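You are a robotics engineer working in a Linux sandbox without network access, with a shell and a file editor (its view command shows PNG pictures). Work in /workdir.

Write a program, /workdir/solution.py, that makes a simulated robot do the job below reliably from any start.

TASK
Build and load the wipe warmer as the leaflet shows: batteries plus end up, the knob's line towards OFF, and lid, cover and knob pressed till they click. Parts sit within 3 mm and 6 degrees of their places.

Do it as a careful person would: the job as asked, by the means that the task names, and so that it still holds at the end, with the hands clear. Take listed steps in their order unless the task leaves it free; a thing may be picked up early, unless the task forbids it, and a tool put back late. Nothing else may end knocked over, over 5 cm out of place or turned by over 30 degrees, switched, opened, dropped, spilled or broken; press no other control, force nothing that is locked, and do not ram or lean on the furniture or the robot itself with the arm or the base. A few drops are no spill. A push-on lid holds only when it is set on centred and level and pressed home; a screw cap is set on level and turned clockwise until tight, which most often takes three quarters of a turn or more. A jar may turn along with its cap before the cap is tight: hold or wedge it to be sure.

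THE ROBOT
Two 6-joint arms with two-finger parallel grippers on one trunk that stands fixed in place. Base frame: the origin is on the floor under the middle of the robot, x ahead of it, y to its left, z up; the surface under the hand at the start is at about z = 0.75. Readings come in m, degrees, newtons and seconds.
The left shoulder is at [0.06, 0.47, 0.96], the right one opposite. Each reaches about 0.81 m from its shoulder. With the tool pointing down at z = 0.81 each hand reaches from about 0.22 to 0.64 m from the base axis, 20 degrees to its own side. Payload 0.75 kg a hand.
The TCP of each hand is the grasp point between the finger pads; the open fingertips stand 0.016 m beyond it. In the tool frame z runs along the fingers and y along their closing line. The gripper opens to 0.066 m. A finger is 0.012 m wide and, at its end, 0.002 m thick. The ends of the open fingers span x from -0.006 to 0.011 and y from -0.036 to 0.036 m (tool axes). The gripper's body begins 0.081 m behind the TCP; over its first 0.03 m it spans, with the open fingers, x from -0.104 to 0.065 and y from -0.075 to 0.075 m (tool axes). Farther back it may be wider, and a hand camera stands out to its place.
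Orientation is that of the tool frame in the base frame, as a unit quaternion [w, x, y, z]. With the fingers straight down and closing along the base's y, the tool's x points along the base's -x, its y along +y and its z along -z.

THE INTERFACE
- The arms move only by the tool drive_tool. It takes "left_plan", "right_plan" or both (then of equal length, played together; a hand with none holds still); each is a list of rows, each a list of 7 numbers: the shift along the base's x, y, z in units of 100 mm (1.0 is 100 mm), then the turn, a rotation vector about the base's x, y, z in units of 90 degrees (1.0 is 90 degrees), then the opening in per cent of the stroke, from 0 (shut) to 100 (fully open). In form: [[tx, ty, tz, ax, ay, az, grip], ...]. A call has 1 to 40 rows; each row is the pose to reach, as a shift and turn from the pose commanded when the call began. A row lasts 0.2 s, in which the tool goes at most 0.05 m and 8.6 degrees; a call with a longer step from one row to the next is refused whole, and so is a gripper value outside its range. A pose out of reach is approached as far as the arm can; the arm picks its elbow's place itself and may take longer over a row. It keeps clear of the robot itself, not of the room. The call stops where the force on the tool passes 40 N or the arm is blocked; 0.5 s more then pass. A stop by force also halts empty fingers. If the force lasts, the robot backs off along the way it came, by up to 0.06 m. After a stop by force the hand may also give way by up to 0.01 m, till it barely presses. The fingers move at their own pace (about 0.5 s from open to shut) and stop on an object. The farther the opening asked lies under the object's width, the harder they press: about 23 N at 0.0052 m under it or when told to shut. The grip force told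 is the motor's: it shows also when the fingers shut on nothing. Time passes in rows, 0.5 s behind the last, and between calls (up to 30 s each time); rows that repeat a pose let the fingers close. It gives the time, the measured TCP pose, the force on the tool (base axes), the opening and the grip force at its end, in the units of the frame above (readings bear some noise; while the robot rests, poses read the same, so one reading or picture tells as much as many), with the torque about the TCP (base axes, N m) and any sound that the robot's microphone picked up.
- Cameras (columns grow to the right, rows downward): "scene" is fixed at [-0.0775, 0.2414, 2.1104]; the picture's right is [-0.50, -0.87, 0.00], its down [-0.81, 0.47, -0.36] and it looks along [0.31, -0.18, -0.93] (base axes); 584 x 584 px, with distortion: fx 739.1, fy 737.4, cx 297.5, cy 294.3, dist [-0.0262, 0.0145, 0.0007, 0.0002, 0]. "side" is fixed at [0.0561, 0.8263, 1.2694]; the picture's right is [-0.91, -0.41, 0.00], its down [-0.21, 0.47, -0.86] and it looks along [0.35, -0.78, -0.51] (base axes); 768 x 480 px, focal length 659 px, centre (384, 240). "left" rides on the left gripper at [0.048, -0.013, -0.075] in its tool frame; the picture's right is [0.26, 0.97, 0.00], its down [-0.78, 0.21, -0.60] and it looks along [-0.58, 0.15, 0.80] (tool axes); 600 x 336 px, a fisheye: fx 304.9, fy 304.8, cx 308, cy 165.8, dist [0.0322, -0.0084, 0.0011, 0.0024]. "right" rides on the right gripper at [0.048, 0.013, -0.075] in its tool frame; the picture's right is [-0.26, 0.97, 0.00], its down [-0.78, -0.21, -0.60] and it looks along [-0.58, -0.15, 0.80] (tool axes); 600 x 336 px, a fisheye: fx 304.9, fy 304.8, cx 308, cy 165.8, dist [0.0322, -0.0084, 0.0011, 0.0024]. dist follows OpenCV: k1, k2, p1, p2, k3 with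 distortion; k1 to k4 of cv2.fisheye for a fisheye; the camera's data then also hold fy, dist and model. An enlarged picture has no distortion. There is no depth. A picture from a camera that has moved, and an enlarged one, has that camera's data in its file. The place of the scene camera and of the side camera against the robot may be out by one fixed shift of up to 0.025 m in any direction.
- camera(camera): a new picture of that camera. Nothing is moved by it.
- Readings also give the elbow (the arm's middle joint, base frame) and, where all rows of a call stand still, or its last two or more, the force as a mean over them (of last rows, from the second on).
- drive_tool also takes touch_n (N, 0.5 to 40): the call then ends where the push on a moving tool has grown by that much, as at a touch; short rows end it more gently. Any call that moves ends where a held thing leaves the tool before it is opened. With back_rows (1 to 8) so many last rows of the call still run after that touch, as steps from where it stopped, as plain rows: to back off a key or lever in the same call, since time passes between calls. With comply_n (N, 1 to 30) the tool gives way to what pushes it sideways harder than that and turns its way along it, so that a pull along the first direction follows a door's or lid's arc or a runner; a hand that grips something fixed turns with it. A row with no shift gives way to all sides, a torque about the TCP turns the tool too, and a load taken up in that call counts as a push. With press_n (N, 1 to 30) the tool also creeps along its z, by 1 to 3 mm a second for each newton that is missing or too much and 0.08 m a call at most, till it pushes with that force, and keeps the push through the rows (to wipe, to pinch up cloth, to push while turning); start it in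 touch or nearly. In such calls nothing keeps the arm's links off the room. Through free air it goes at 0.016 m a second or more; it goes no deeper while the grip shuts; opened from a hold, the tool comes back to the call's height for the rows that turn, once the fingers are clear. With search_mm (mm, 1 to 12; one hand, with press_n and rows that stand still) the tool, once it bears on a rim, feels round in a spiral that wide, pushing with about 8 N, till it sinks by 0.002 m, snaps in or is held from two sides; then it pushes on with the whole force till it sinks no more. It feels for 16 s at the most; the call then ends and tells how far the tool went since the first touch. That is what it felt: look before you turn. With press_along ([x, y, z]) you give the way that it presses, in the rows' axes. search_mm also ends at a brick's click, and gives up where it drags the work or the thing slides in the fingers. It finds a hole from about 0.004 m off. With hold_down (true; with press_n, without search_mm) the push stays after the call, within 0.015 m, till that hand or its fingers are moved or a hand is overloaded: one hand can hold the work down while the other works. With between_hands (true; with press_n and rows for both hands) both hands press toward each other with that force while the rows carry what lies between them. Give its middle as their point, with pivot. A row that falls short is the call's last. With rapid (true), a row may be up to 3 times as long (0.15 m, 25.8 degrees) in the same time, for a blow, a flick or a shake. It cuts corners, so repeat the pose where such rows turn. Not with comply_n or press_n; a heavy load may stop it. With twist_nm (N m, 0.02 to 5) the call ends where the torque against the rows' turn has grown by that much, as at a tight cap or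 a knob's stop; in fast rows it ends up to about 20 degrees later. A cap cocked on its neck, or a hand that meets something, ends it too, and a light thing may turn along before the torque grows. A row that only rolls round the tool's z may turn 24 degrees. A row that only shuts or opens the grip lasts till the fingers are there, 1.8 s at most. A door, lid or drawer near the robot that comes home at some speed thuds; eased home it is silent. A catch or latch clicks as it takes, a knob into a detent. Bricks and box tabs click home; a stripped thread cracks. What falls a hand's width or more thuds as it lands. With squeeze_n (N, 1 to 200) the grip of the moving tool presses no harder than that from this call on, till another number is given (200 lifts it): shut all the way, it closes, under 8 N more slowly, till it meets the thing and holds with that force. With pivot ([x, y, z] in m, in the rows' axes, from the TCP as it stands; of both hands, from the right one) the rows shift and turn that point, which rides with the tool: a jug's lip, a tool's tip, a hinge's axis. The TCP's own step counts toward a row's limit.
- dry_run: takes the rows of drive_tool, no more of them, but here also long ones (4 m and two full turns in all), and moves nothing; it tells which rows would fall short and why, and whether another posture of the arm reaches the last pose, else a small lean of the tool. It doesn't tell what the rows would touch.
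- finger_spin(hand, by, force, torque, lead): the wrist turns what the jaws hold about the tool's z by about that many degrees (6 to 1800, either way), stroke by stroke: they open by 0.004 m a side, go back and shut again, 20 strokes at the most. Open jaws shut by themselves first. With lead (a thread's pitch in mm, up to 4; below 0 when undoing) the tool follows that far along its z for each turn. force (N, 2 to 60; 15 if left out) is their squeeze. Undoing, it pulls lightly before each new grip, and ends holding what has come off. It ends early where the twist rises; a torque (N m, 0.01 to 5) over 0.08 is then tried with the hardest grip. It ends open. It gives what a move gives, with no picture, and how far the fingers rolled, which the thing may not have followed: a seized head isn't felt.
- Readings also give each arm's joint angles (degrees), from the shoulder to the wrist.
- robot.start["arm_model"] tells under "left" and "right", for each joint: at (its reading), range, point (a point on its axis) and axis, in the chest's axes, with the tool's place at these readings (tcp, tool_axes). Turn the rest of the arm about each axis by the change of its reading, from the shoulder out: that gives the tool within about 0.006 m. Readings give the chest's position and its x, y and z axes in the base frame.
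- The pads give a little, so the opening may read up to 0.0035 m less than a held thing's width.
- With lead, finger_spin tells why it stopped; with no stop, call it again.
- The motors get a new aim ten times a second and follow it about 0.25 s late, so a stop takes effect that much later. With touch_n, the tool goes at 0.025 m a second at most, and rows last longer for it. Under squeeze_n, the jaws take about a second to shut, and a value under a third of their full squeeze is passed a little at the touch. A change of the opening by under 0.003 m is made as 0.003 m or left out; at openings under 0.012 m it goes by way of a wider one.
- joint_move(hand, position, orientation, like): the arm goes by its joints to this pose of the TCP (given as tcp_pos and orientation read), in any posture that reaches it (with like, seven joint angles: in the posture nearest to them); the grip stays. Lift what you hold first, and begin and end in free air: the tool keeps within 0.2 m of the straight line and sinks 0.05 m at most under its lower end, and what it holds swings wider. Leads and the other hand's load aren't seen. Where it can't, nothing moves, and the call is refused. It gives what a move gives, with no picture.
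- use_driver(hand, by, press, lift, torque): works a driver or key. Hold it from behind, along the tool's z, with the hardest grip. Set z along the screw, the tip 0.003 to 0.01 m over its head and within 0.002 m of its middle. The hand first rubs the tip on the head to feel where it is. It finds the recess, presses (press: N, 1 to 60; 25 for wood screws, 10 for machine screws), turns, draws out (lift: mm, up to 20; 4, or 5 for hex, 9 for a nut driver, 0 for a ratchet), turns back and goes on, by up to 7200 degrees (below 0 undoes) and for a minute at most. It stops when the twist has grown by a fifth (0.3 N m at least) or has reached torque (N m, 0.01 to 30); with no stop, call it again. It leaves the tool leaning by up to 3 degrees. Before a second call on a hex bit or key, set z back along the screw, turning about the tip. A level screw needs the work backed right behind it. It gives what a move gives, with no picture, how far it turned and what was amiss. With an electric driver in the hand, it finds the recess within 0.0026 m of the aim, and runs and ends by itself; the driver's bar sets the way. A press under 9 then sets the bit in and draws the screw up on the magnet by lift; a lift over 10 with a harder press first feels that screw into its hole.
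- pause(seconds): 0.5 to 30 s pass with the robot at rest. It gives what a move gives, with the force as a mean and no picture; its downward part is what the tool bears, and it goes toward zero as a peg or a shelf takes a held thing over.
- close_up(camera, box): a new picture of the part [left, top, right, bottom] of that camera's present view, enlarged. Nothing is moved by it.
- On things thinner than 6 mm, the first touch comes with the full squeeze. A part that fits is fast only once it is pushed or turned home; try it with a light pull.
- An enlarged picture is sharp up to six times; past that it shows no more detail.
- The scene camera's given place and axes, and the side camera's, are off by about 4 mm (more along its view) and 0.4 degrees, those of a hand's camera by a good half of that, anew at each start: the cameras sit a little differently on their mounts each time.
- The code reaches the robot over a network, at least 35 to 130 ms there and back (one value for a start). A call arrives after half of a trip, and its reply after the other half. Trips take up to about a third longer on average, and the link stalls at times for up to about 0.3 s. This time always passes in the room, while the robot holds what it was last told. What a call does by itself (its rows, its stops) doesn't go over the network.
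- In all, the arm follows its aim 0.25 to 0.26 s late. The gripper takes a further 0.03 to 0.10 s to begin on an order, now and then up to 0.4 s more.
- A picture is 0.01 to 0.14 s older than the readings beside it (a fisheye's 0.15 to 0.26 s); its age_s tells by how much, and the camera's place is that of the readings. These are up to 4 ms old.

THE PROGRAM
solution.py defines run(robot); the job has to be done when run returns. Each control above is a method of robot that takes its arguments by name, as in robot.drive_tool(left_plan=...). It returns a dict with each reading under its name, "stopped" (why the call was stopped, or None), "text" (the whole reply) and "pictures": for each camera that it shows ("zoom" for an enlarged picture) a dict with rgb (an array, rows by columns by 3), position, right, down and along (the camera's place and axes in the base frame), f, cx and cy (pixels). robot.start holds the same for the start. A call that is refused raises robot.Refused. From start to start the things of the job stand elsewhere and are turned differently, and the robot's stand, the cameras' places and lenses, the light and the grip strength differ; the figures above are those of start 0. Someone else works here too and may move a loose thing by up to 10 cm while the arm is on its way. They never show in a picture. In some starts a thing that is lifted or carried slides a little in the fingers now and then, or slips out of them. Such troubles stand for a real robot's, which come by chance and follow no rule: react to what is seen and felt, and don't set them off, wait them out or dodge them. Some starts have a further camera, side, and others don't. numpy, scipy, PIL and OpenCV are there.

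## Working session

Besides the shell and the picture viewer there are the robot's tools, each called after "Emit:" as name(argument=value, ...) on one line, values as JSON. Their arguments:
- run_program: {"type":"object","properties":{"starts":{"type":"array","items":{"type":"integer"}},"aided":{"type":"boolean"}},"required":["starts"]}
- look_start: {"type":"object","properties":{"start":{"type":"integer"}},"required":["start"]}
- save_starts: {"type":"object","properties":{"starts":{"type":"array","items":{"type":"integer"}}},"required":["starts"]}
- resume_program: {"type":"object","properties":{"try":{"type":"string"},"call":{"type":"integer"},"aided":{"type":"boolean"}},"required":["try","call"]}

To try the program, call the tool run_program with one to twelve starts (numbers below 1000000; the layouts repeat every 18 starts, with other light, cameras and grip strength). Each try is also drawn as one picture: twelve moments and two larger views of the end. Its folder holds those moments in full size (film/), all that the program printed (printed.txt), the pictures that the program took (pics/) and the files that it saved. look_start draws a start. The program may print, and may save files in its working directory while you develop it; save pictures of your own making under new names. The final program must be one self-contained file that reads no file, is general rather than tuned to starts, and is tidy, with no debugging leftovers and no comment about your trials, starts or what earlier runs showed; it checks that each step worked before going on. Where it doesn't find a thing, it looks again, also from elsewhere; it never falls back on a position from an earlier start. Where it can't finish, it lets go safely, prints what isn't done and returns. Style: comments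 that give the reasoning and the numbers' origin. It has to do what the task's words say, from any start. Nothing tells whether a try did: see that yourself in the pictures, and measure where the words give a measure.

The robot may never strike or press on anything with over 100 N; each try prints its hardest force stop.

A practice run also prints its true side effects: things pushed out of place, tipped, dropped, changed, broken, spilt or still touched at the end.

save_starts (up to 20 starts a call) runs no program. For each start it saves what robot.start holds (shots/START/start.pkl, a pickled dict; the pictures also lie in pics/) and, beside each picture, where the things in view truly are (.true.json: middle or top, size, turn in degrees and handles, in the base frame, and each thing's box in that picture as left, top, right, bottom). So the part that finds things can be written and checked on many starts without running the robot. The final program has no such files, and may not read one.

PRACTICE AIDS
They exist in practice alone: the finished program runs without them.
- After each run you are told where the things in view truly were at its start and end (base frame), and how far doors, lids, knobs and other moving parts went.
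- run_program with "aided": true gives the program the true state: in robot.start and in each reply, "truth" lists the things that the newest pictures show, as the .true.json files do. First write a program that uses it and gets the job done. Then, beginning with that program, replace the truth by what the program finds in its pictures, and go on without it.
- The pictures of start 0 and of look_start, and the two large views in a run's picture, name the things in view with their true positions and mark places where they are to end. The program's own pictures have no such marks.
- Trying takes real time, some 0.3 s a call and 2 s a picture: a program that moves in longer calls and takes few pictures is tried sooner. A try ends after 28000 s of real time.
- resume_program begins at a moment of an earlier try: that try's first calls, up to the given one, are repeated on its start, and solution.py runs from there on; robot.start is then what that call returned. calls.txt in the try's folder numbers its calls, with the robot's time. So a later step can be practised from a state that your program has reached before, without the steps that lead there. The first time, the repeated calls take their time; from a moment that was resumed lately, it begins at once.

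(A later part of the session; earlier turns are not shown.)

```bash
cd /workdir && cat src/j_bench.py src/k_plan.py src/l_calibrate.py
```

```text
# ----------------------------------------------------------------------------
# The bench: what stands where.
# ----------------------------------------------------------------------------

TABLE_HEIGHT = 750.0                           # from the robot's description
WORK_MIDDLE, WORK_HALF = (470, 0), (320, 600)  # the part of the table that the arms can get at
SCENE_PIXELS = 584


@dataclass(eq=False)
class Thing:
    kind: Kind
    pose: np.ndarray
    astray: bool = False       # it had to be hunted for, so it may lie askew or on something

    def overlaps(self, other):
        """Whether the middle of either lies within the other's footprint."""
        return any((np.abs(apply(inv(a.pose) @ b.pose, b.kind.shape.middle) - a.kind.shape.middle)
                    < a.kind.shape.size / 2 + (6, 6, 30)).all() for a, b in ((self, other), (other, self)))

    def coincides(self, other):
        return norm(self.pose[:3, 3] - other.pose[:3, 3]) < 12 and other.kind is self.kind


def strongest(finds, wanted, least):
    """Things of the wanted kinds, from the best (kind, fit) finds that are not in each other's place."""
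    wanted, things = list(wanted), []
    for kind, fit in sorted(finds, key=lambda find: -find[1].score ** 3 * find[1].support ** 0.5):
        thing = Thing(kind, fit.pose)
        if kind in wanted and fit.score > least and not any(map(thing.overlaps, things)):
            wanted.remove(kind)
            things.append(thing)
    return things


class Bench:
    def __init__(self, robot):
        self.robot = robot
        self.scene_error = np.zeros(3)     # the scene camera's true place less its given one
        self.table = Thing(TABLE, shift(*WORK_MIDDLE, TABLE_HEIGHT))
        # The housing's shape grows by each part that goes in.
        self.housing = Thing(replace(HOUSING, shape=housing_shape()), self.table.pose)
        self.leaflets, self.trays, self.parts = [], [], []

    @property
    def level(self):
        return self.table.pose[2, 3]

    @property
    def clear(self):
        """A level at which fingertips pass over everything; the lid's handle, the highest, ends at 90."""
        return self.level + 108

    def obstacles(self, *apart):
        things = [self.table, self.housing] + self.leaflets + self.trays + self.parts
        return [(thing.kind.shape, thing.pose) for thing in things if thing not in apart]

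    def on_ground(self, part):
        """The part's pose, raised if it seems sunk into the table or a tray."""
        in_tray = any(map(part.overlaps, self.trays))
        lowest = apply(part.pose, np.vstack([part.kind.shape.edges[:, :3], np.zeros(3)]))[:, 2].min()
        return shift(z=max(0.0, self.level + TRAY_FLOOR * in_tray - lowest)) @ part.pose

    def scene(self, middle=None, half=0.0):
        """The scene camera's whole view, or so many mm round a point of it."""
        box = np.array([0, 0, SCENE_PIXELS, SCENE_PIXELS])
        if middle is not None:
            whole = self.robot.start["pictures"]["scene"]
            x, y, depth = apply(inv(camera_pose(whole)), middle - self.scene_error)
            pixel = np.array([x, y]) * whole["f"] / depth + (whole["cx"], whole["cy"])
            half = min(round(half * whole["f"] / depth), SCENE_PIXELS // 2)
            box = np.tile(np.clip(pixel.round(), half, SCENE_PIXELS - half), 2) + (-half, -half, half, half)
        picture = self.robot.close_up(camera="scene", box=list(map(int, box)))["pictures"]["zoom"]
        return View(picture, shift(*self.scene_error) @ camera_pose(picture))

    def find_large_things(self, sigma_z):
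        """Find the leaflet, the trays and the housing in the scene; the arms must be out of the way."""
        view, middle = self.scene(), self.table.pose[:3, 3]

        def best(kind, count, least, others=()):
            fits = search(view, kind, middle, WORK_HALF, others, count + 4, sigma_z=0.6 * sigma_z)
            return strongest([(kind, fit) for fit in fits], [kind] * count, least)

        self.leaflets, self.trays = best(LEAFLET, 1, 0.8), best(TRAY, 2, 0.7)
        for thing in self.leaflets + self.trays:
            thing.pose = levelled(thing.pose, self.level)
        kind, others = self.housing.kind, self.obstacles(self.housing, *self.parts)
        for rough in best(kind, 2, 0.5, others):
            place = rough.pose[:3, 3]
            near = self.scene(place, 230)
            fits = search(near, kind, place, (20, 20), others, sigma_z=sigma_z)
            dev(near, 'findh', [(kind.shape, f.pose) for f in fits[:1]], [round(f.score, 2) for f in fits])  #DEV
            for found in strongest([(kind, fit) for fit in fits], [kind], 0.7):
                self.housing.pose = found.pose
                return
        # A fallen part may cover many of its edges.
        if not self.housing_shows_at(self.housing.pose, 0.45):
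            raise Trouble("the housing was not found")

    def housing_shows_at(self, pose, least):
        view, shape = self.scene(pose[:3, 3], 230), self.housing.kind.shape
        fit = fit_edges([view], shape, pose, np.diag([3, 3, 0.3, 0.1, 0.1, 1]))
        dev(view, 'still', [(shape, fit.pose)], fit.score, between(pose, fit.pose))  #DEV
        return fit.score > least and norm(between(pose, fit.pose)) < 4

    def find_parts(self, view, middle, kinds):
        """All likely (kind, fit) finds of these kinds, on or beside a tray."""
        middle = np.append(middle[:2], self.level + TRAY_FLOOR)
        return [(kind, fit) for kind in dict.fromkeys(kinds)
                for fit in search(view, kind, middle, (220, 220), self.obstacles(*self.parts))
                if not self.housing.overlaps(Thing(kind, fit.pose))]

    def see_housing(self, view, spot, sigma):
        """Bring the housing's pose up to date from a hand's view; sigma is its doubt about a spot of it."""
        housing = self.housing
        for wider, tries in ((1, 6), (3, 40)):
            errors = spread(np.multiply(sigma, (wider, wider, 1, 1, 1, wider)),
                            housing.pose @ shift(*spot), housing.pose)
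            fit = best_fit([view], housing.kind.shape, housing.pose, errors, self.obstacles(housing), tries,
                           (8 + 6 * wider, 10, 5, 3))
            dev(view, 'hous', [(housing.kind.shape, fit.pose)], fit.score, fit.support, between(housing.pose @ shift(*spot), fit.pose @ shift(*spot)))  #DEV
            if fit.score > 0.65:
                housing.pose = fit.pose
                return
        raise Trouble("the housing is not where it was expected")

    def see_part(self, view, part, sigma):
        """Bring a loose part's pose up to date from a hand's view.

        Where the part is expected its edges are proof enough; from so near, glare can take its colour.
        """
        shape, others = part.kind.shape, self.obstacles(part)
        errors = spread(sigma, shift(*apply(part.pose, shape.middle)), part.pose)
        fit = best_fit([view], shape, part.pose, errors, others, tries=20)
        dev(view, 'part', [(shape, fit.pose)], fit.score, fit.support, between(part.pose, fit.pose))  #DEV
        if fit.score < 0.62:
            raise Trouble(f"the {part.kind.name} is not where it was expected")
        part.pose = by_pointer(view, shape, fit.pose)

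    def sits(self, view, part, seat):
        """Whether the view shows the part in its seat. One picture tells height poorly; that is felt."""
        shape, pose = part.kind.shape, self.housing.pose @ seat
        top = shift(z=shape.size[2])
        errors = spread((1, 1, 2, 1, 1, 3), pose @ top, pose)
        fit = judged([view], shape, fit_edges([view], shape, pose, errors, self.obstacles(part), (7, 4, 3)))
        miss = between(pose @ top, by_pointer(view, shape, fit.pose) @ top)
        dev(view, 'sits', [(shape, fit.pose)], fit.score, fit.support, miss, truth(part.kind))  #DEV
        return fit.score > 0.55 and norm(miss[:2]) < 3 and miss[2] < 4.5 and norm(miss[3:]) < 6


# ----------------------------------------------------------------------------
# Choosing the arm and the grasp. The housing stands at the edge of both arms'
# reach, and a tool that leans outwards reaches farther. It may lean freely
# about the fingers' closing line, but across it only by their toe-in.
# ----------------------------------------------------------------------------

LEANS = np.array(list(product(range(-50, 51, 5), (-5, 0, 5))))
LEAN_COSTS = ((LEANS / (14, 4)) ** 2).sum(1)


@dataclass
class Grasp:
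    arm: Arm
    pose: np.ndarray      # the tool in the part's frame
    width: float
    cost: float
    twist: float = 0.0    # the part's turn against its seat; its symmetry makes that the same


def cramp(spare):
    """The cost of little spare room."""
    return np.where(spare > 0, np.maximum(0, 1 - spare / 8) ** 2, np.inf)


class Choices:
    """All the grasps of a part, with what they cost where it lies and at its seat."""

    def __init__(self, bench, arms, part, seat, assembly):
        kind = part.kind
        self.arms, self.part = arms, part
        self.grips = np.array([(direction + flip, width) for direction, width in kind.grips for flip in (0, 180)])
        self.poses = np.array([[grasp_pose(kind.tips * UP, direction, *lean) for lean in LEANS]
                               for direction in self.grips[:, 0]])
        self.over_seat = seat @ shift(z=kind.mouth + 4) @ self.poses
        self.at_seat = LEAN_COSTS + cramp(np.array([
            room(seat @ shift(z=kind.drop) @ poses, width + 2 * PARTING_GAP, [(assembly, np.eye(4))])
            for poses, width in zip(self.poses, self.grips[:, 1])]))
        at_part = cramp(np.array([
            room(part.pose @ poses, min(FULL_OPENING, width + 2 * FINGER_GAP), bench.obstacles(part))
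            for poses, width in zip(self.poses, self.grips[:, 1])]))
        self.twists = self.grips[:, None, 0] - self.grips[:, 0]
        same = np.abs(wrap(self.twists, kind.symmetry)) < 1
        # By arm, grip at the seat, grip where the part lies, and lean.
        self.picking = np.array([
            np.where(same[..., None], arm.chain.strain(shift(z=10) @ part.pose @ self.poses) + at_part, np.inf)
            for arm in arms])

    def costs(self, housings):
        """Cost of the whole step, by pose of the housing, arm, grip at the seat, and lean."""
        costs = np.tile(self.picking.min(2) + self.at_seat, (len(housings), 1, 1, 1))
        for side, arm in enumerate(self.arms):
            possible = np.isfinite(costs[0, side])
            costs[:, side, possible] += arm.chain.strain(housings[:, None] @ self.over_seat[possible])
        return costs

    def least(self, housings):
        """The least cost for each pose of the housing, worked out in batches to spare memory."""
        batches = np.array_split(housings, len(housings) // 200 + 1)
        return np.concatenate([self.costs(batch).min((1, 2, 3)) for batch in batches])

    def best(self, housing, whim):
        """The best grasp. After a failure some whim, in units of cost, brings up another one."""
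        costs = self.costs(housing[None])[0]
        chance = whim * np.random.default_rng(whim).random(costs.shape)
        side, at_seat, lean = np.unravel_index((costs + chance).argmin(), costs.shape)
        at_part = self.picking[side, at_seat, :, lean].argmin()
        return Grasp(self.arms[side], self.poses[at_part, lean], self.grips[at_part, 1],
                     costs[side, at_seat, lean], self.twists[at_seat, at_part])


def choices_ahead(bench, arms, steps):
    """The choices for each of these steps whose part has been found; the easier of two twins goes first."""
    assembly, parts, ahead = copy.deepcopy(bench.housing.kind.shape), list(bench.parts), []
    for kind, seat in steps:
        twins = [Choices(bench, arms, part, seat, assembly) for part in parts if part.kind is kind]
        if twins:
            ahead.append(min(twins, key=lambda choices: choices.least(bench.housing.pose[None])[0]))
            parts.remove(ahead[-1].part)
        assembly.add(kind.shape, seat[:3, 3])
    return ahead


def plan_righting(bench, arms, part):
    """A grasp of a toppled part, and a free place on a tray to stand it on.

    The hand leans one way to take it and the other way to set it down. If it
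    can't get at the part so, the place is one to lay it on from which it can.
    """
    kind, others = part.kind, bench.obstacles(part)
    width = kind.grips[0][1]
    poses = np.array([grasp_pose(kind.tips * UP, flip, lean) for flip in (0, 180) for lean in range(-110, 111, 10)])
    spots = np.array([apply(tray.pose, (x, y, TRAY_FLOOR)) for tray in bench.trays
                      for x in range(-80, 81, 40) for y in range(-90, 91, 45)]).reshape(-1, 3)
    for shape, pose in bench.obstacles(part, bench.table, *bench.trays):
        spots = spots[shape.distance(apply(inv(pose), spots)) > 55]
    standing = [flat(*spot, yaw) for spot in spots for yaw in range(0, 360, 30)]
    lying = [place @ kind.toppled[0] for place in standing]
    if not standing:
        raise Trouble(f"there is no room to stand the {kind.name} up")

    def costs(places):
        """By place, arm and grasp."""
        return np.array([[arm.chain.strain(shift(z=10) @ tools) for arm in arms]
                         + 3 * cramp(room(tools, width + 2 * FINGER_GAP, others)) + 5 * (1 + tools[:, 2, 2])
                         for tools in np.array(places)[:, None] @ poses])

    taking, up, down = costs([part.pose]), costs(standing), costs(lying)
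    afterwards = 4 + (down + up.min(0)).min((1, 2))
    ways = norm(np.array(standing + lying)[:, :3, 3] - part.pose[:3, 3]) / 300
    total = taking + np.concatenate([up, down + afterwards[:, None, None]]) + ways[:, None, None]
    place, side, grasp = np.unravel_index(total.argmin(), total.shape)
    if np.isinf(total.min()):
        raise Trouble(f"neither arm can stand the {kind.name} up")
    return Grasp(arms[side], poses[grasp], width, total.min()), (standing + lying)[place]


# ----------------------------------------------------------------------------
# Where leaning is not enough, the housing is slid nearer. It is too heavy to
# lift, so it goes along the table, between the trays.
# ----------------------------------------------------------------------------

SLIDE_STEP = np.array([10.0, 10.0, 5.0])       # of the grid of x, y and yaw
SLIDE_COST = 5.0                               # for each taking hold of the housing
SLIDE_LAG = 20.0                               # degrees that the housing may trail a turning hand
FRICTION_RADIUS = 115.0                        # the housing bears on its corners


def handholds(to_come):
    """The grips for sliding the housing: fingertips' spot, closing direction, width and lever.

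    The lever is the twist that the grip can give, divided by the 8 N that
    sliding takes. On a wall it is short, for twisting pries the fingers open.
    """
    holds = [((CONTROL_X, 20, RIM_Z + 1.5), 0, 36.0, 45.0)] if COVER in to_come else []
    if LID in to_come:
        wall = 8.4 if TUB in to_come else 11.4    # once the tub is in, its wall is gripped too
        holds += [((CAVITY_X + x, side * (58 - wall / 2), 53), 90, wall, 25.0)
                  for x in (-WELL_X, WELL_X) for side in (-1, 1)]
        holds += [((wall / 2 - 113, 0, 53), 0, wall, 25.0)]
    return holds


def lever_needed(poses, moves, spot):
    """The twist, over the sliding force, with which a grip at the spot has to guide these small moves."""
    arm = poses[:, :2, :3] @ spot
    swing = moves[:, 2] * RAD * FRICTION_RADIUS
    moment = FRICTION_RADIUS * swing - (arm[:, 0] * moves[:, 1] - arm[:, 1] * moves[:, 0])
    return np.abs(moment) / np.hypot(norm(moves[:, :2]), swing)


def free_places(bench):
    """Grid cells, poses and tightness of the housing's possible places; the first is its present one.

    The table's edge is not looked for: the housing keeps within the ground
    that the trays and the housing itself prove to be table.
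    """
    cells = np.mgrid[-20:21, -16:17, -30:31].reshape(3, -1).T
    cells = cells[np.argsort(norm(cells))]
    housing = bench.housing.pose
    turns = np.array([flat(*housing[:3, 3], yaw_of(housing) + k * SLIDE_STEP[2]) for k in range(-30, 31)])
    poses = turns[cells[:, 2] + 30]
    poses[:, :2, 3] += cells[:, :2] * SLIDE_STEP[:2]

    def footprint(shape, step):
        return np.insert(outline(*shape.size[:2], 0, step)[0], 2, 5, axis=1)

    def corners(thing):
        return np.array([(x, y, 0) for x in (-0.5, 0.5) for y in (-0.5, 0.5)]) * thing.kind.shape.size

    def placed(points):
        return points @ np.swapaxes(poses[:, :3, :3], 1, 2) + poses[:, None, :3, 3]

    ground = np.vstack([apply(thing.pose, corners(thing)) for thing in bench.trays + [bench.housing]])
    borders = ConvexHull(ground[:, :2]).equations
    spare = 20 - (placed(corners(bench.housing))[..., :2] @ borders[:, :2].T + borders[:, 2]).max((1, 2))
    cells, poses, spare = cells[spare > 0], poses[spare > 0], spare[spare > 0]
    rim = placed(np.vstack([corners(bench.housing), footprint(HOUSING.shape, 25)]))
    free = np.ones(len(cells), bool)
    for thing in bench.leaflets + bench.trays + bench.parts:
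        level = levelled(thing.pose, 0)
        extent = apply(inv(level) @ thing.pose, thing.kind.shape.edges[:, :3])[:, :2]
        own = apply(inv(level), rim)[..., :2]
        gap = norm(own - np.clip(own, extent.min(0), extent.max(0))).min(1)
        free[1:] &= gap[1:] >= np.clip(gap[0], 1, 10)
        spare = np.minimum(spare, gap)
    return cells[free], poses[free], 1 - np.minimum(spare[free], 25) / 25


def plan_slide(bench, arms, ahead):
    """The grasp and the housing's poses for the first stretch of the most useful slide, if any is worth it.

    The graph has one layer of places for the housing left alone and one for each grasp.
    """
    cells, poses, tight = free_places(bench)
    to_come = [choices.part.kind for choices in ahead]
    # From the last step backwards: what the rest of the job costs at each place, later slides allowed.
    later = 0.0
    for k in reversed(range(len(ahead))):
        rest = np.minimum(ahead[k].least(poses), 60) + later
        later = np.minimum(rest, rest.min() + 4 * SLIDE_COST) if handholds(to_come[k:]) else rest
    a, b = cKDTree(cells).query_pairs(2.3, output_type="ndarray").T
    moves = (cells[b] - cells[a]) * SLIDE_STEP
    lengths = norm(moves / (80, 80, 20)) * (1 + tight[a] + tight[b])
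    grasps, links, count = [None], [], len(cells)
    for spot, direction, width, lever in handholds(to_come):
        guided = lever_needed(poses[a], moves, spot) < lever
        for arm, flip, lean in product(arms, (0, 180), (-30, -15, 0, 15, 30)):
            before, pose, after = (grasp_pose(spot, direction + flip + lag, lean) for lag in (-SLIDE_LAG, 0, SLIDE_LAG))
            if room(shift(z=2) @ poses[0] @ pose, width + 2 * FINGER_GAP, bench.obstacles()) < 0:
                continue
            reached = np.isfinite(arm.chain.strain(poses[:, None] @ shift(z=15) @ [before, after]).sum(1))
            layer, kept, ends = count * len(grasps), guided & reached[a] & reached[b], np.flatnonzero(reached)
            grasps.append(Grasp(arm, pose, width, SLIDE_COST + (lean / 25) ** 2))
            links += [(lengths[kept], layer + a[kept], layer + b[kept]),
                      (np.full(len(ends), grasps[-1].cost / 2), ends, layer + ends)]
    if not links:
        return None
    costs, starts, ends = map(np.concatenate, zip(*links))
    graph = coo_matrix((costs, (starts, ends)), shape=(count * len(grasps),) * 2)
    way, previous = dijkstra(graph, directed=False, indices=0, return_predecessors=True)
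    node, stretch = (rest + way[:count] + tight).argmin(), []
    while node > 0:
        stretch = [node] + stretch if node >= count else []
        node = previous[node]
    return (grasps[stretch[0] // count], poses[np.array(stretch[1:]) % count]) if stretch else None


# ----------------------------------------------------------------------------
# Calibration. The hands truly lie up to 6 degrees from where they are read,
# differently at each start. One offset for each joint explains that to about
# 0.3 mm, and a few views of the housing from different postures give them.
# ----------------------------------------------------------------------------

# Distance, spin, sway and least lean of the views; the last two are spares.
CALIBRATION_VIEWS = ((260, 0, 0, 0), (230, 65, 12, 0), (250, 10, 0, 28), (210, -65, -12, 0),
                     (280, -25, 8, 12), (240, 30, -8, 16))


def viewpoint(arm, target, distance, spin=0.0, sway=0.0, least_lean=0):
    """A pose from which the hand camera sees the target clear of the fingers."""
    out = target - arm.chain.shoulder
    for lean in range(least_lean, 56, 4):
        pose = (flat(*target, np.arctan2(out[1], out[0]) / RAD) @ turn(y=-lean) @ turn(x=sway)
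                @ DOWN @ turn(z=spin) @ shift(*-arm.mount[:3, 3]) @ shift(0.1 * distance, 0, -distance))
        if norm(arm.chain.wrist(pose)) < EASY_STRETCH:
            break
    return arm.chain.within_reach(pose)


class Calibration:
    def __init__(self, bench, arms):
        self.bench, self.arms = bench, arms
        self.surveyed = levelled(bench.housing.pose, TABLE_HEIGHT)
        self.sightings = []       # arm, joint readings, the camera's pose as it was believed, and fit
        self.worst = 0.0          # the largest miss left, in standard deviations

    def measure(self, arm):
        housing, shape = self.bench.housing, self.bench.housing.kind.shape
        fingers, seen = [], 0
        for posture in CALIBRATION_VIEWS:
            arm.travel(viewpoint(arm, apply(housing.pose, RIM_Z * UP), *posture), self.bench.clear)
            view = arm.look()
            fingers.append(self.find_fingers(arm, view))
            errors = spread((8, 8, 6, 2, 2, 2) if seen else (20, 20, 8, 4, 4, 4), view.pose, housing.pose)
            fit = best_fit([view], shape, housing.pose, errors, tries=40, reaches=(24, 12, 6, 3))
            dev(view, 'cal', [(shape, fit.pose)], fit.score, fit.support, fingers[-1][:3])  #DEV
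            if fit.score > 0.7:
                self.sightings.append((arm, arm.joints, view.pose, fit))
                arm.mount = inv(moved(np.eye(4), np.median(fingers, axis=0))) @ arm.given_mount
                self.adjust()
                seen += 1
            if seen == 4:
                return
        raise Trouble(f"the {arm.side} hand's camera did not find the housing")

    @staticmethod
    def find_fingers(arm, view):
        """How far the open fingers seem out of place, which tells how the camera sits on its mount."""
        bare = copy.copy(view)
        bare.free, bare.pose = np.full_like(view.free, 255), arm.given_mount
        errors = np.diag([2.5, 2.5, 3, 0.2, 0.2, 0.2])
        return between(np.eye(4), best_fit([bare], finger_shape(arm.width), np.eye(4), errors, reaches=(12, 6, 3)).pose)

    def adjust(self):
        """Find the joint offsets and the housing's pose that explain all sightings best."""
        sigma = np.array([1, 1, 1.5, 4, 3, 4] * 2 + [20, 20, 2, 1])
        floor = np.diag([0.3, 0.3, 0.4, 0.12, 0.12, 0.12]) ** 2      # no fit is better than the shapes
        scales = [np.linalg.cholesky(np.linalg.inv(np.linalg.inv(fit.information + 1e-4 * np.eye(6)) + floor)).T
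                  for *_, fit in self.sightings]

        def unpack(values):
            values = values * sigma
            housing = moved(self.surveyed, np.insert(values[12:], 3, (0, 0)))
            return dict(zip(self.arms, (values[:6], values[6:12]))), housing

        def misses(values):
            offsets, housing = unpack(values)
            rows = [values]
            for scale, (arm, joints, believed, fit) in zip(scales, self.sightings):
                camera = arm.chain.tool(joints + offsets[arm]) @ arm.mount
                rows.append(scale @ between(fit.pose, believed @ inv(camera) @ housing))
            return np.concatenate(rows)

        result = least_squares(misses, np.zeros(len(sigma)), max_nfev=8)
        offsets, self.bench.housing.pose = unpack(result.x)
        for arm in self.arms:
            arm.offsets = offsets[arm]
        self.worst = norm(result.fun[len(sigma):].reshape(-1, 6)).max()
```

```bash
cd /workdir && cat src/m_transfer.py
```

```text
# ----------------------------------------------------------------------------
# One part's way from where it lies to its seat.
# ----------------------------------------------------------------------------

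CLICK_PUSHES = (10, 16, 22, 27, 32, 36)  # N; a catch takes 2 to 25, and the robot stops at 40


class Transfer:
    def __init__(self, bench, part, grasp, seat):
        self.bench, self.part, self.grasp = bench, part, grasp
        self.arm, self.kind = grasp.arm, part.kind
        self.seat = seat @ turn(z=grasp.twist)
        self.origin = part.pose
        self.last_place = part.pose[:3, 3]
        self.held = inv(grasp.pose)       # the part in the tool frame
        self.arm.heard = ""

    def above(self, height):
        """The tool so far up from its grasp, in a direction that passes the gripped faces of a tilted part too."""
        closing = self.part.pose[:3, :3] @ unit(self.grasp.pose[:3, 1] * (1, 1, 0))
        return shift(*height * unit(UP - closing[2] * closing)) @ self.part.pose @ self.grasp.pose

    def approach(self):
        """Look at the part from just above; tell whether it lies as the grasp was planned for."""
        arm, part = self.arm, self.part
        arm.opening = FULL_OPENING
        arm.travel(self.above(60), self.bench.clear)
        self.bench.see_part(arm.look(), part, (4, 4, 2, 2, 2, 3) if part.astray else (6, 6, 2, 0.7, 0.7, 3))
        change, self.origin = between(self.origin, part.pose), part.pose
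        return norm(change[:3]) < 15 and norm(change[3:]) < 12

    def take(self):
        arm, kind = self.arm, self.kind
        goal = self.above(0)
        arm.straddle(self.above(kind.shape.size[2] - kind.tips + 12), goal, self.grasp.width)
        self.bench.see_part(arm.look(), self.part, (2, 2, 2, 0.7, 0.7, 3))
        held = inv(arm.tool) @ self.part.pose
        miss = apply(held, kind.tips * UP) - apply(self.held, kind.tips * UP)
        if norm(miss) > 6:
            raise Trouble(f"the {kind.name} is not between the fingers")
        if norm(miss) > 2.5:
            arm.settle(self.above(0), TIP, 1.2, tries=2)
            held = inv(arm.tool) @ self.part.pose
        self.held = shift(y=-apply(held, kind.tips * UP)[1]) @ held      # the fingers centre it
        arm.seize(self.grasp.width)
        arm.go(shift(z=60) @ goal, pace=15)
        if not arm.holds(self.grasp.width):
            raise Trouble(f"the {kind.name} has slipped")

    def see_held(self, view, sigma, reaches):
        """Find the part in the fingers. It can slide and swing between them, so if need be look wider."""
        tool, shape = self.arm.tool, self.kind.shape
        guess, tips = tool @ self.held, tool @ shift(*TIP)
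        best = fit_edges([view], shape, guess, spread(sigma, tips, guess), reaches=reaches)
        # Mostly it slides straight down. Edges behind it can feign a swing, so that has to fit clearly better.
        for slip, gain in (((1, 0.6, 5, 0.7, 1, 1.5), 0.2), ((5, 0.6, 5, 1, 10, 4), 0.38)):
            if best.score < 0.9:
                far = best_fit([view], shape, guess, spread(slip, tips, guess), (), 16, (12, 6, 3))
                dev(None, 'far', None, best.score, far.score, between(self.held, inv(tool) @ far.pose))  #DEV
                best = far if far.score - best.score > gain * min(1 - best.score, 0.25) else best
        dev(view, 'held', [(self.kind.shape, best.pose)], best.score, best.support, between(self.held, inv(tool) @ best.pose), self.arm.width)  #DEV
        if best.score < 0.6 or not self.arm.holds(self.grasp.width):
            raise Trouble(f"the {self.kind.name} is not in the fingers as it should be")
        self.part.pose = by_pointer(view, shape, best.pose)
        self.held = inv(tool) @ self.part.pose

    def over(self, height, aside=(0, 0)):
        """The tool's pose that holds the part so high over its seat."""
        return self.bench.housing.pose @ self.seat @ shift(*aside, height) @ inv(self.held)

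    def height(self, point=None):
        """How high the part's foot, or another point of the tool frame, is over the seat."""
        point = self.held[:3, 3] if point is None else point
        return apply(inv(self.bench.housing.pose @ self.seat) @ self.arm.tool, point)[2]

    def see_both(self, doubt):
        """One picture shows both part and housing, so the arm's errors drop out."""
        view, yaw = self.arm.look(), 80 / self.kind.shape.size.max()
        self.see_held(view, doubt * np.array([0.6, 0.3, 0.6, 0.5, 0.8, yaw]), (int(5 * doubt), 5, 3))
        self.bench.see_housing(view, apply(self.seat, self.kind.mouth * UP),
                               doubt * np.array([1.2, 1.2, 1, 0.3, 0.3, 0.4]))

    def aim(self, gap, doubt):
        """Look, and bring the part to a gap over its hole."""
        arm, mouth = self.arm, self.kind.mouth
        self.see_both(doubt)
        if (norm(arm.chain.wrist(self.over(mouth + 4))) > FREE_STRETCH
                or room(self.over(self.kind.drop), arm.width, self.bench.obstacles(self.part)) <= -0.5):
            raise Trouble(f"the {self.kind.name} can't be set in as it is held")
        arm.go(self.over(mouth + gap), pace=6)

    def enter(self):
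        """Get the part's foot into its hole.

        The play is about 1 mm, as large as the joints' stick and slip. So the
        part is set down lightly, and if it stays on the rim it is lifted and
        set down again, each time a little farther out along a spiral.
        """
        arm, mouth, neck = self.arm, self.kind.mouth, self.kind.mouth - self.kind.neck
        maybe_drop(self)  #DEV
        arm.travel(self.over(mouth + 24), self.bench.clear + self.kind.tips)
        self.aim(9, 2.5)
        for hop in range(9):
            if hop % 3 == 0:
                self.aim(5, 1.0)
            aside = 0.7 * np.sqrt(max(0, hop - 1)) * np.array([np.cos(2.4 * hop), np.sin(2.4 * hop)])
            arm.settle(self.over(mouth + 4, aside), self.held[:3, 3], 1.0)
            arm.go(self.over(neck - 6, aside), pace=2.5, free=False)
            dev(None, 'hop', None, hop, (inv(self.bench.housing.pose @ self.seat) @ arm.tool @ self.held)[:3, 3] - neck * UP, arm.force, truth(self.kind))  #DEV
            if self.height() < neck - 2.7:
                return
            arm.go(self.over(mouth + 6), pace=4)
        raise Trouble(f"the {self.kind.name} stays on the rim of its place")

    def lower(self):
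        arm, kind = self.arm, self.kind
        # The arm pushes with 1.2 N for each mm that it is held back, so a stage is 15 mm at most.
        start = self.height()
        for goal in np.linspace(start, kind.drop, int(abs(start - kind.drop) / 15) + 2)[1:]:
            arm.go(self.over(goal or -3), pace=5, free=False)
            dev(None, 'down', None, self.height(), arm.force, truth(kind))  #DEV
            if not arm.press((6, 12), lambda: self.height() < goal + 3.5):
                raise Trouble(f"the {kind.name} sticks {self.height():.0f} mm over its seat")
        for push in CLICK_PUSHES if kind.clicks else ():
            if not arm.clicked() and (push == CLICK_PUSHES[0] or kind.shape.pointer):
                self.trim()
            arm.press([push], arm.clicked)
        arm.release(kind.shape.size[2] - kind.tips + 12)

    def trim(self):
        """A click is for good, so look once more before it; the fluted knob can roll in the fingers at any push."""
        for degrees in (2, 2.5, 3, 4):
            self.see_both(1.0)
            miss = between(self.bench.housing.pose @ self.seat, self.part.pose)
            dev(None, 'trim', None, miss, truth(self.kind))  #DEV
            if norm(miss[:2]) > 4:
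                break
            if norm(miss[3:] * (0.7, 0.7, 1)) < degrees or self.arm.clicked():
                return
            self.arm.go(self.over(1.5), self.over(-1), pace=3, free=False)
        raise Trouble(f"the {self.kind.name} does not stand true in its place")

    def press_home(self):
        """Shut fingertips press on the part's top, until it clicks or is felt to be down."""
        arm, kind = self.arm, self.kind
        top, upright = kind.shape.size[2], arm.tool
        corner = TIP - (np.clip(5 * upright[2, 0], -1, 1) * TIP_WIDTH / 2, 0, 0)    # the lower one, if it leans

        def at(height):
            spot = apply(self.bench.housing.pose @ self.seat, (top + height) * UP)
            return shift(*spot - apply(upright, corner)) @ upright

        def down():
            return self.height(corner) < top + 2.5

        arm.grip(0)
        arm.go(at(kind.drop + 6), at(-2.5), pace=5, free=False)
        dev(None, 'tamp', None, self.height(corner) - top, arm.force, truth(kind))  #DEV
        home = arm.press(CLICK_PUSHES, arm.clicked) if kind.clicks else arm.press((6, 12, 20), down)
        arm.go(at(kind.drop + 15), pace=12)
        if not home:
            raise Trouble(f"the {kind.name} does not go home")

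    def inspect(self):
        """Look whether the part sits in its place now that the hand is off it; if in doubt, from higher up."""
        arm, bench = self.arm, self.bench
        for rise in (10, 45, 80):
            arm.go(*arm.raised(arm.tool, bench.clear + rise) or [arm.tool])
            arm.grip(FULL_OPENING)
            view = arm.look()
            self.part.pose = bench.housing.pose @ self.seat
            bench.see_housing(view, apply(self.seat, self.kind.shape.middle), (2, 2, 2, 0.5, 0.5, 1))
            if bench.sits(view, self.part, self.seat):
                return
        raise Trouble(f"the {self.kind.name} does not sit in its place")

    def put_back(self):
        """Lay a part that is still in the fingers down where it came from."""
        arm = self.arm
        if arm.opening == 0 and arm.width > 1.5 and not arm.clicked():
            tool = self.origin @ self.grasp.pose
            edges = self.kind.shape.edges[:, :3]
            sunk = apply(self.origin, edges)[:, 2].min() - apply(tool @ self.held, edges)[:, 2].min()
            arm.go(*arm.raised(arm.tool, self.bench.clear) or [arm.tool], pace=8, free=False)
            arm.travel(shift(z=sunk + 25) @ tool, self.bench.clear + self.kind.tips + sunk)
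            arm.go(shift(z=sunk - 1.5) @ tool, pace=5, free=False)
            arm.release(40)

    def shift_to(self, place):
        """Set the part down somewhere else."""
        self.take()
        self.see_held(self.arm.look(), (1.5, 0.8, 1.5, 1.2, 2, 2), (12, 5, 3))
        self.origin, self.grasp = place, replace(self.grasp, pose=inv(self.held))
        self.put_back()
        self.part.pose = place

    def bring(self):
        try:
            self.take()
            self.enter()
            self.lower()
        except Trouble:
            self.last_place = self.arm.tool[:3, 3]
            self.put_back()
            raise

    def lodged(self):
        """After a failure and a new survey: whether the part is in its hole and can't be taken out again."""
        for part in self.bench.parts:
            place = (inv(self.bench.housing.pose @ self.seat) @ part.pose)[:3, 3]
            if part.kind is self.kind and norm(place[:2]) < 6 and place[2] < 10 + self.kind.drop / 2:
                self.part = part
                if self.kind.drop:
                    return True
        return self.kind.clicks and self.arm.clicked()

    def come_back(self):
        self.arm.opening = FULL_OPENING
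        self.arm.travel(self.over(self.kind.mouth + 30), self.bench.clear)
        self.bench.see_housing(self.arm.look(), self.seat[:3, 3], (3, 3, 2, 0.5, 0.5, 1))

    def finish(self):
        if self.kind.drop or self.kind.clicks and not self.arm.clicked():
            self.press_home()
        self.inspect()


def slide_housing(bench, grasp, path):
    """Drag the housing along the path. The hand leads the gripped spot; twisting it trims the housing's yaw."""
    arm, housing = grasp.arm, bench.housing
    spot = apply(grasp.pose, TIP)
    arm.opening = FULL_OPENING
    arm.travel(shift(z=60) @ housing.pose @ grasp.pose, bench.clear)
    bench.see_housing(arm.look(), spot, (3, 3, 2, 0.5, 0.5, 1))
    arm.straddle(shift(z=26) @ housing.pose @ grasp.pose, housing.pose @ grasp.pose, grasp.width)
    bench.see_housing(arm.look(), spot, (1, 1, 1, 0.3, 0.3, 0.5))
    arm.seize(grasp.width)
    grip, lag = inv(levelled(housing.pose, bench.level)) @ arm.tool, 0.0

    def leading(angle):
        return shift(*spot) @ turn(z=angle) @ shift(*-spot) @ grip

    def haul(goal):
        last = arm.tool
        arm.haul(goal @ leading(np.clip(lag, -SLIDE_LAG, SLIDE_LAG)))
        view = arm.look()
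        # The spot has gone with the fingers; the yaw lies between the old one and the goal's.
        pivot = shift(*apply(housing.pose, spot))
        halfway = pivot @ turn(z=between(housing.pose, goal)[5] / 2) @ inv(pivot) @ housing.pose
        housing.pose = shift(*apply(arm.tool, TIP) - apply(last, TIP)) @ halfway
        bench.see_housing(view, spot, (1.5, 1.5, 1.5, 0.5, 0.5, 3))
        return yaw_of(inv(housing.pose) @ arm.tool @ inv(grip))

    def distance(goal):
        return norm((apply(goal, spot) - apply(housing.pose, spot))[:2])

    goals = [levelled(goal, bench.level) for goal in path]
    pulls = 0
    while pulls < 7:
        while len(goals) > 1 and distance(goals[0]) < 20:
            goals, pulls = goals[1:], 0
        if distance(goals[0]) < 8 or abs(between(housing.pose, goals[0])[5]) > 25:
            break
        lag, pulls = haul(goals[0]), pulls + 1
        dev(None, 'haul', None, len(goals), housing.pose[:2, 3], yaw_of(housing.pose), between(housing.pose, goals[0])[[0, 1, 5]], lag, arm.width, arm.force, arm.chain.solve(arm.command) - arm.joints)  #DEV
    arm.go(levelled(housing.pose, bench.level) @ grip, pace=8, free=False)
    arm.release(60)
    arm.grip(FULL_OPENING)
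    bench.see_housing(arm.look(), spot, (3, 3, 2, 1, 1, 3))
```

```bash
cd /workdir && cat src/p_job.py src/z_dev.py; cat sub.py stats.py rv.py
```

```text
# ----------------------------------------------------------------------------
# The job.
# ----------------------------------------------------------------------------

ATTEMPTS = 7          # for each step
EASY_COST = 2.5       # for a step that costs no more, sliding the housing is not thought about


class Job:
    def __init__(self, robot):
        self.arms = [Arm(robot, "left"), Arm(robot, "right")]
        self.bench = Bench(robot)
        self.steps = STEPS            # those still to do
        self.transfer = None          # the latest attempt at the present step

    def park(self, but=None):
        for arm in self.arms:
            if arm is not but or arm.adrift:
                arm.park(self.bench.clear)

    def let_go(self):
        """Free the hands from whatever they are at, and take them away."""
        for arm in self.arms:
            for _ in range(3):
                try:
                    if arm.opening == 0 and not arm.parked:
                        arm.release(20)
                    arm.park(self.bench.clear)
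                    break
                except Trouble as trouble:
                    print(f"While withdrawing the {arm.side} hand: {trouble}")

    def calibrate(self):
        bench = self.bench
        bench.find_large_things(sigma_z=10)
        before = bench.housing.pose
        calibration = Calibration(bench, self.arms)
        for arm in self.arms:
            calibration.measure(arm)
            self.park()
        by_hands = bench.housing.pose
        dev(None, 'calibrated', None, calibration.worst, self.arms[0].offsets, self.arms[1].offsets, between(before, by_hands))  #DEV
        # All this holds only if the housing stood still meanwhile.
        if calibration.worst > 15 or not bench.housing_shows_at(before, 0.7):
            raise Trouble("the views of the housing do not agree")
        error = by_hands[:3, 3] - before[:3, 3]
        bench.scene_error += error
        bench.housing.pose, bench.table.pose[2, 3] = by_hands, by_hands[2, 3]
        for thing in bench.leaflets + bench.trays:
            thing.pose = levelled(shift(*error) @ thing.pose, bench.level)

    # -- Finding the parts ---------------------------------------------------

    def missing(self):
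        kinds = [kind for kind, _ in self.steps]
        for part in self.bench.parts:
            kinds.remove(part.kind)
        return kinds

    def hand_views(self, place):
        """Views of a place from three sides, by the nearer hand."""
        bench = self.bench
        target = np.append(place[:2], bench.level + 35)
        arm = min(self.arms, key=lambda arm: norm(target - arm.chain.shoulder))
        self.park(but=arm)
        arm.opening, views = FULL_OPENING, []
        for sway in (-22, 0, 22):
            pose = viewpoint(arm, target, 220, sway=sway)
            pose = (arm.raised(pose, bench.clear + 20) or [pose])[0]
            if room(pose, FULL_OPENING, bench.obstacles()) > 15:
                arm.travel(pose, bench.clear + 20)
                views.append(arm.look())
        return views

    def likely_places(self, kind):
        """Where a missing part may be: where it was lost, in the housing, on the trays, or anywhere."""
        bench = self.bench
        if self.transfer:
            yield self.transfer.last_place
        yield from (thing.pose[:3, 3] for thing in [bench.housing] + bench.trays)
        self.park()
        fits = []
        for x, y in product((-130, 150), (0, -380, 380)):
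            middle = bench.table.pose[:3, 3] + (x, y, 0)
            view = bench.scene(middle, 260)
            for lying in (np.eye(4),) + kind.toppled:
                fits += search(view, kind, middle, (220, 220), bench.obstacles(), 3, lying)
        yield from (thing.pose[:3, 3] for thing in strongest([(kind, fit) for fit in fits], [kind] * 4, 0.4))

    def find_parts(self, distrust):
        """Find the parts on the trays. After a failure those that are due may lie askew, so they are hunted for."""
        bench, kind = self.bench, self.steps[0][0]
        bench.parts = []
        wanted, finds = self.missing(), []
        self.park()
        for tray in bench.trays:
            finds += bench.find_parts(bench.scene(tray.pose[:3, 3], 230), tray.pose[:3, 3], wanted)
        found = strongest(finds, wanted, 0.72)
        bench.parts = [part for part in found if not (distrust and part.kind is kind)]
        dev(None, 'found', None, [k.name for k in self.missing()], min((f.score for k, f in finds if any(f.pose is p.pose for p in bench.parts)), default=0), len(bench.trays), len(bench.leaflets))  #DEV
        dev(None, 'loose', None, loose(self.steps[0][0]))  #DEV
        if kind in self.missing():
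            leads = [part.pose[:3, 3] for part in found if part not in bench.parts]
            bench.parts += [Thing(kind, bench.on_ground(part), True) for part in self.hunt_for(kind, leads)]

    def hunt_for(self, kind, leads):
        """Look at place after place, until the missing parts of this kind show beyond doubt."""
        bench, finds = self.bench, []
        wanted = [kind] * self.missing().count(kind)
        known = bench.parts + [Thing(done, bench.housing.pose @ seat) for done, seat in STEPS[:-len(self.steps)]]
        for place in chain(leads, self.likely_places(kind)):
            views, middle = self.hand_views(place), np.append(place[:2], bench.level)
            mark = len(finds)  #DEV
            finds += [(kind, fit) for fit in hunt(views, kind, middle, 150, bench.obstacles(bench.table, *bench.trays))
                      if not any(map(Thing(kind, fit.pose).coincides, known))]
            save_case(views, kind, middle, bench, self.steps, finds[mark:])  #DEV
            if len(strongest(finds, wanted, 0.8)) == len(wanted):
                break
        return strongest(finds, wanted, 0.65)

    # -- The steps -----------------------------------------------------------

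    def choose(self, whim):
        """The part and the grasp for the next step; the housing is slid first where that pays."""
        bench, kind = self.bench, self.steps[0][0]
        for slides_left in (4, 3, 2, 1, 0):
            bench.housing.pose = levelled(bench.housing.pose, bench.level)
            ahead = choices_ahead(bench, self.arms, self.steps)
            if not ahead or ahead[0].part.kind is not kind:
                raise Trouble(f"no {kind.name} was found")
            # The lid covers the housing's walls, so before it goes on all later steps count.
            costs = [choices.least(bench.housing.pose[None])[0] for choices in (ahead if kind is LID else ahead[:1])]
            plan = slides_left and max(costs) > EASY_COST and plan_slide(bench, self.arms, ahead)
            if not plan:
                break
            dev(None, '== slide', None, plan[0].arm.side, apply(plan[0].pose, TIP), 180 - tilt_of(plan[0].pose), between(bench.housing.pose, plan[1][-1]))  #DEV
            self.park(but=plan[0].arm)
            slide_housing(bench, *plan)
        grasp = ahead[0].best(bench.housing.pose, whim)
        dev(None, '=====', None, kind.name, grasp.arm.side, grasp.cost, 180 - tilt_of(grasp.pose), grasp.width)  #DEV
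        if np.isinf(grasp.cost):
            raise Trouble(f"neither arm can bring the {kind.name} to its place")
        return ahead[0].part, grasp

    def stand_up(self, part, seat):
        for _ in range(4):
            if tilt_of(part.pose) > 45:
                grasp, place = plan_righting(self.bench, self.arms, part)
                dev(None, '== right', None, grasp.arm.side, grasp.cost, 180 - tilt_of(grasp.pose), place[:3, 3], tilt_of(place))  #DEV
                self.transfer = Transfer(self.bench, part, grasp, seat)
                self.park(but=grasp.arm)
                if self.transfer.approach():
                    self.transfer.shift_to(place)

    def step(self, attempt):
        bench, (kind, seat) = self.bench, self.steps[0]
        if attempt:
            bench.find_large_things(sigma_z=1.5)
        if attempt or kind in self.missing():
            self.find_parts(distrust=attempt > 0)
        if self.transfer and self.transfer.lodged():
            self.park(but=self.transfer.arm)
            self.transfer.come_back()
        else:
            for part in bench.parts:
                if part.kind is kind and kind.toppled:
                    self.stand_up(part, seat)
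            for _ in range(3):
                self.transfer = Transfer(bench, *self.choose(max(0, attempt - 1)), seat)
                self.park(but=self.transfer.arm)
                if self.transfer.approach():
                    break
            self.transfer.bring()
        self.transfer.finish()
        bench.parts = [part for part in bench.parts if part is not self.transfer.part]
        bench.housing.kind.shape.add(kind.shape, seat[:3, 3], 1.0 if kind.clicks else 0.4)
        self.steps, self.transfer = self.steps[1:], None

    def persist(self, title, action):
        """Try until the action works; after a failure the hands withdraw and everything is looked at anew."""
        for attempt in range(ATTEMPTS):
            try:
                action(attempt)
                return True
            except Trouble as trouble:
                print(f"{title}, attempt {attempt + 1}: {trouble}")
                self.let_go()
        return False

    def do(self):
        for arm in self.arms:
            arm.go_to_rest()
        going = self.persist("Calibration", lambda attempt: self.calibrate())
        while going and self.steps:
            going = self.persist(self.steps[0][0].name.capitalize(), self.step)
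        self.let_go()
        if self.steps:
            print("Not done, these are not in:", ", ".join(kind.name for kind, _ in self.steps))
        else:
            print("The wipe warmer is built and loaded.")


def run(robot):
    robot = Spy(robot)  #DEV
    Job(robot).do()
    finale(robot)  #DEV


import pickle, time, builtins
np.set_printoptions(precision=1, suppress=True, linewidth=250, legacy='1.25') if np.__version__>='2' else np.set_printoptions(precision=1, suppress=True, linewidth=250)
NM={'warmer housing':HOUSING,'heater plate':HEATER,'twin tub':TUB,'wipe stack':STACK,'press plate':PLATE,'warmer lid':LID,'battery':BATTERY,'battery cover':COVER,'heat knob':KNOB,'parts tray':TRAY,'wipe warmer leaflet':LEAFLET}
DEV={'n':0,'t':0,'truth':{},'calls':0,'pics':0,'t0':time.time()}
def log(*a): builtins.print(*a,file=open('log.txt','a'))
def print(*a,**k):
    builtins.print(*a,**k)
    if DEV['calls']: log('PRINT',*a)
def tpose(t): return flat(t['centre'][0]*1e3,t['centre'][1]*1e3,t['foot_top_z'][0]*1e3,t['yaw'])@shift(y=-96*('leaflet' in t['name']))
class Spy:
    def __init__(s,r): s.r=r; s.start=r.start; s.Refused=r.Refused
    def __getattr__(s,name):
        def call(**kw):
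            if name=='drive_tool' and 'open' in DEV:
                k,o=DEV.pop('open')
                for row in list(kw.values())[0][k:]: row[6]=float(min(100,o))
            r=getattr(s.r,name)(**kw); DEV['calls']+=1; DEV['t']=r.get('t',DEV['t']); DEV['pics']+=name in('close_up','camera')
            if r.get('truth'): DEV['truth']=r['truth']
            extra=[x for x in r['text'].split('\n') if x and not x.startswith(('left_','right_','left joints','right joints','chest','t:','stops so far'))]
            if extra and name not in('close_up','camera'): log('   !!',DEV['calls'],extra)
            return r
        return call
def truth(kind):
    T=DEV['truth']; H=[t for t in T if t['name']=='warmer housing']; P=[t for t in T if NM.get(t['name']) is kind]
    if not H or not P: return ''
    if kind is HOUSING: return 'T%s %s %s'%(H[0]['centre'],H[0]['yaw'],H[0]['tilt'])
    out=[np.r_[(inv(tpose(H[0]))@tpose(t))[:3,3],wrap(t['yaw']-H[0]['yaw']),t['tilt']] for t in P]
    return 'T'+' '.join(str(o) for o in out if norm(o[:2])<130)
def dev(view,tag,items,*info):
    name=''
    if view is not None:
        DEV['n']+=1; name='v%03d'%DEV['n']
        im=view.rgb[...,::-1].copy(); im[view.free==0,0]=90
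        for s,p in items:
            for q in Edges(view,s,p).pixel: cv2.circle(im,tuple((q*16).astype(int)),10,(0,0,255),-1,cv2.LINE_AA,4)
        cv2.putText(im,name+tag,(5,20),0,.6,(0,255,255),2); cv2.imwrite(f'{name}_{tag}.jpg',im)
        pickle.dump((name,tag,DEV['calls'],view.pose,cv2.imencode('.png',view.free)[1],[p for s,p in items]),open('views.pkl','ab'))
    log(' '.join(' '.join(['c%d'%DEV['calls'],'%.0fs'%DEV['t'],name,tag]+[('%.2f'%v if isinstance(v,(float,np.floating)) else str(v)) for v in info]).split()))
def finale(robot):
    robot.close_up(camera='scene',box=[146,146,438,438]); log('real',time.time()-DEV['t0'])
DROP=0.0
import os
RNG=np.random.default_rng(int(''.join(c for c in os.path.basename(os.getcwd()) if c.isdigit()) or 0)); DROPPED=set()
def maybe_drop(tr):
    key=tuple(tr.seat[:3,3])
    if key in DROPPED: return
    DROPPED.add(key)
    if RNG.random()<DROP: DEV['drop']=True
_send=Arm.send
def send(arm,aims):
    if not DEV.pop('drop',0): return _send(arm,aims)
    k=int(RNG.integers(0,min(37,len(aims)-1))); DEV['open']=(k,(arm.width+7)/.66)
    _send(arm,aims[:k+3]); arm.grip(0); log('DROPPED at row',k,'of',len(aims))
    raise Trouble('injected drop')
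Arm.send=send
def loose(kind):
    return [(np.array(t['centre'])*1e3,t['yaw'],t['tilt']) for t in DEV['truth'] if NM.get(t['name']) is kind]
def save_case(views,kind,middle,bench,steps,finds):
    top=sorted(finds,key=lambda f:-f[1].score)[:3]; names=[]
    for i,view in enumerate(views):
        dev(view,'hunt',[(k.shape,f.pose) for k,f in top[:1]],*([middle[:2],[(round(f.score,2),round(f.support),apply(f.pose,k.shape.middle),round(tilt_of(f.pose))) for k,f in top]] if i==0 else [])); names.append('v%03d'%DEV['n'])
    pickle.dump(dict(names=names,kind=kind.name,middle=middle,left=len(steps),housing=bench.housing.pose,table=bench.table.pose,
        things=[(t.kind.name,t.pose) for t in bench.leaflets+bench.trays+bench.parts],truth=DEV['truth']),open('cases.pkl','ab'))
TOPPLE=0
if TOPPLE:
    STEPS=STEPS[7:]
    def maybe_drop(tr):
        key=tuple(tr.seat[:3,3])
        if key in DROPPED: return
        DROPPED.add(key); arm=tr.arm
        if tr.kind is BATTERY:
            a=RNG.random()*6.28; arm.go(moved(arm.tool,np.array([0,0,-10,32*np.cos(a),32*np.sin(a),0])))
        arm.grip(66); raise Trouble('injected drop')
def sub(f,a,b):
    import glob
    f=glob.glob('/workdir/src/'+f+'*.py')[0]; s=open(f).read(); assert s.count(a)==1,(f,a,s.count(a)); open(f,'w').write(s.replace(a,b))
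"""dev: score statistics of runs"""
import sys,glob,re,collections,numpy as np
D=collections.defaultdict(list)
for pat in sys.argv[1:]:
  for f in sorted(glob.glob(f'runs/{pat}*/log.txt')):
    k='start';n=collections.Counter()
    for l in open(f):
        w=l.split()
        if len(w)<4: continue
        if w[2]=='=====': k=re.match(r'(.*) (left|right)',' '.join(w[3:])).group(1); n=collections.Counter()
        if w[2]=='==': k='slide'
        if w[3] in('part','held','hous','sits','cal'):
            n[w[3]]+=1; t=w[3]+(str(min(2,n['part'])) if w[3]=='part' else '')
            D[k,t].append((float(w[4]),f.split('/')[1][9:]+':'+w[2]))
        if w[2]=='hop': D[k,'hop'].append((-int(w[3]),f.split('/')[1][9:]))
for (k,t),v in sorted(D.items(),key=lambda x:(x[0][1],x[0][0])):
    v.sort(); print('%-6s %-14s n=%3d med %.2f  low:'%(t,k,len(v),np.median([a for a,b in v])),' '.join('%.2f(%s)'%x for x in v[:3]))
"""dev: reload the views of a run"""
import pickle,glob,json,cv2,numpy as np,functools
import solution as S
@functools.lru_cache(None)
def recs(run):
    out={};f=open(f'runs/{run}/views.pkl','rb')
    while True:
        try: r=pickle.load(f); out[r[0]]=r
        except EOFError: return out
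@functools.lru_cache(None)
def thumbs(run):
    fs=sorted(glob.glob(f'runs/{run}/pics/*_zoom.png'))
    return fs,np.array([cv2.resize(cv2.imread(f)[...,1],(150,150),interpolation=cv2.INTER_AREA) for f in fs]).astype(int)
def view(run,name):
    r=recs(run)[name]; fs,th=thumbs(run)
    o=cv2.resize(cv2.imread(f'runs/{run}/{name}_{r[1]}.jpg')[...,1],(150,150),interpolation=cv2.INTER_AREA)
    f=fs[np.minimum(np.abs(th-o),8).sum((1,2)).argmin()]
    j=json.load(open(f[:-3]+'json')); j['rgb']=cv2.imread(f)[...,::-1]
    v=S.View(j,r[3]); v.free=cv2.imdecode(r[4],0); v.file=f
    return v,r[5]
def lines(run): return open(f'runs/{run}/log.txt').read().splitlines()
```

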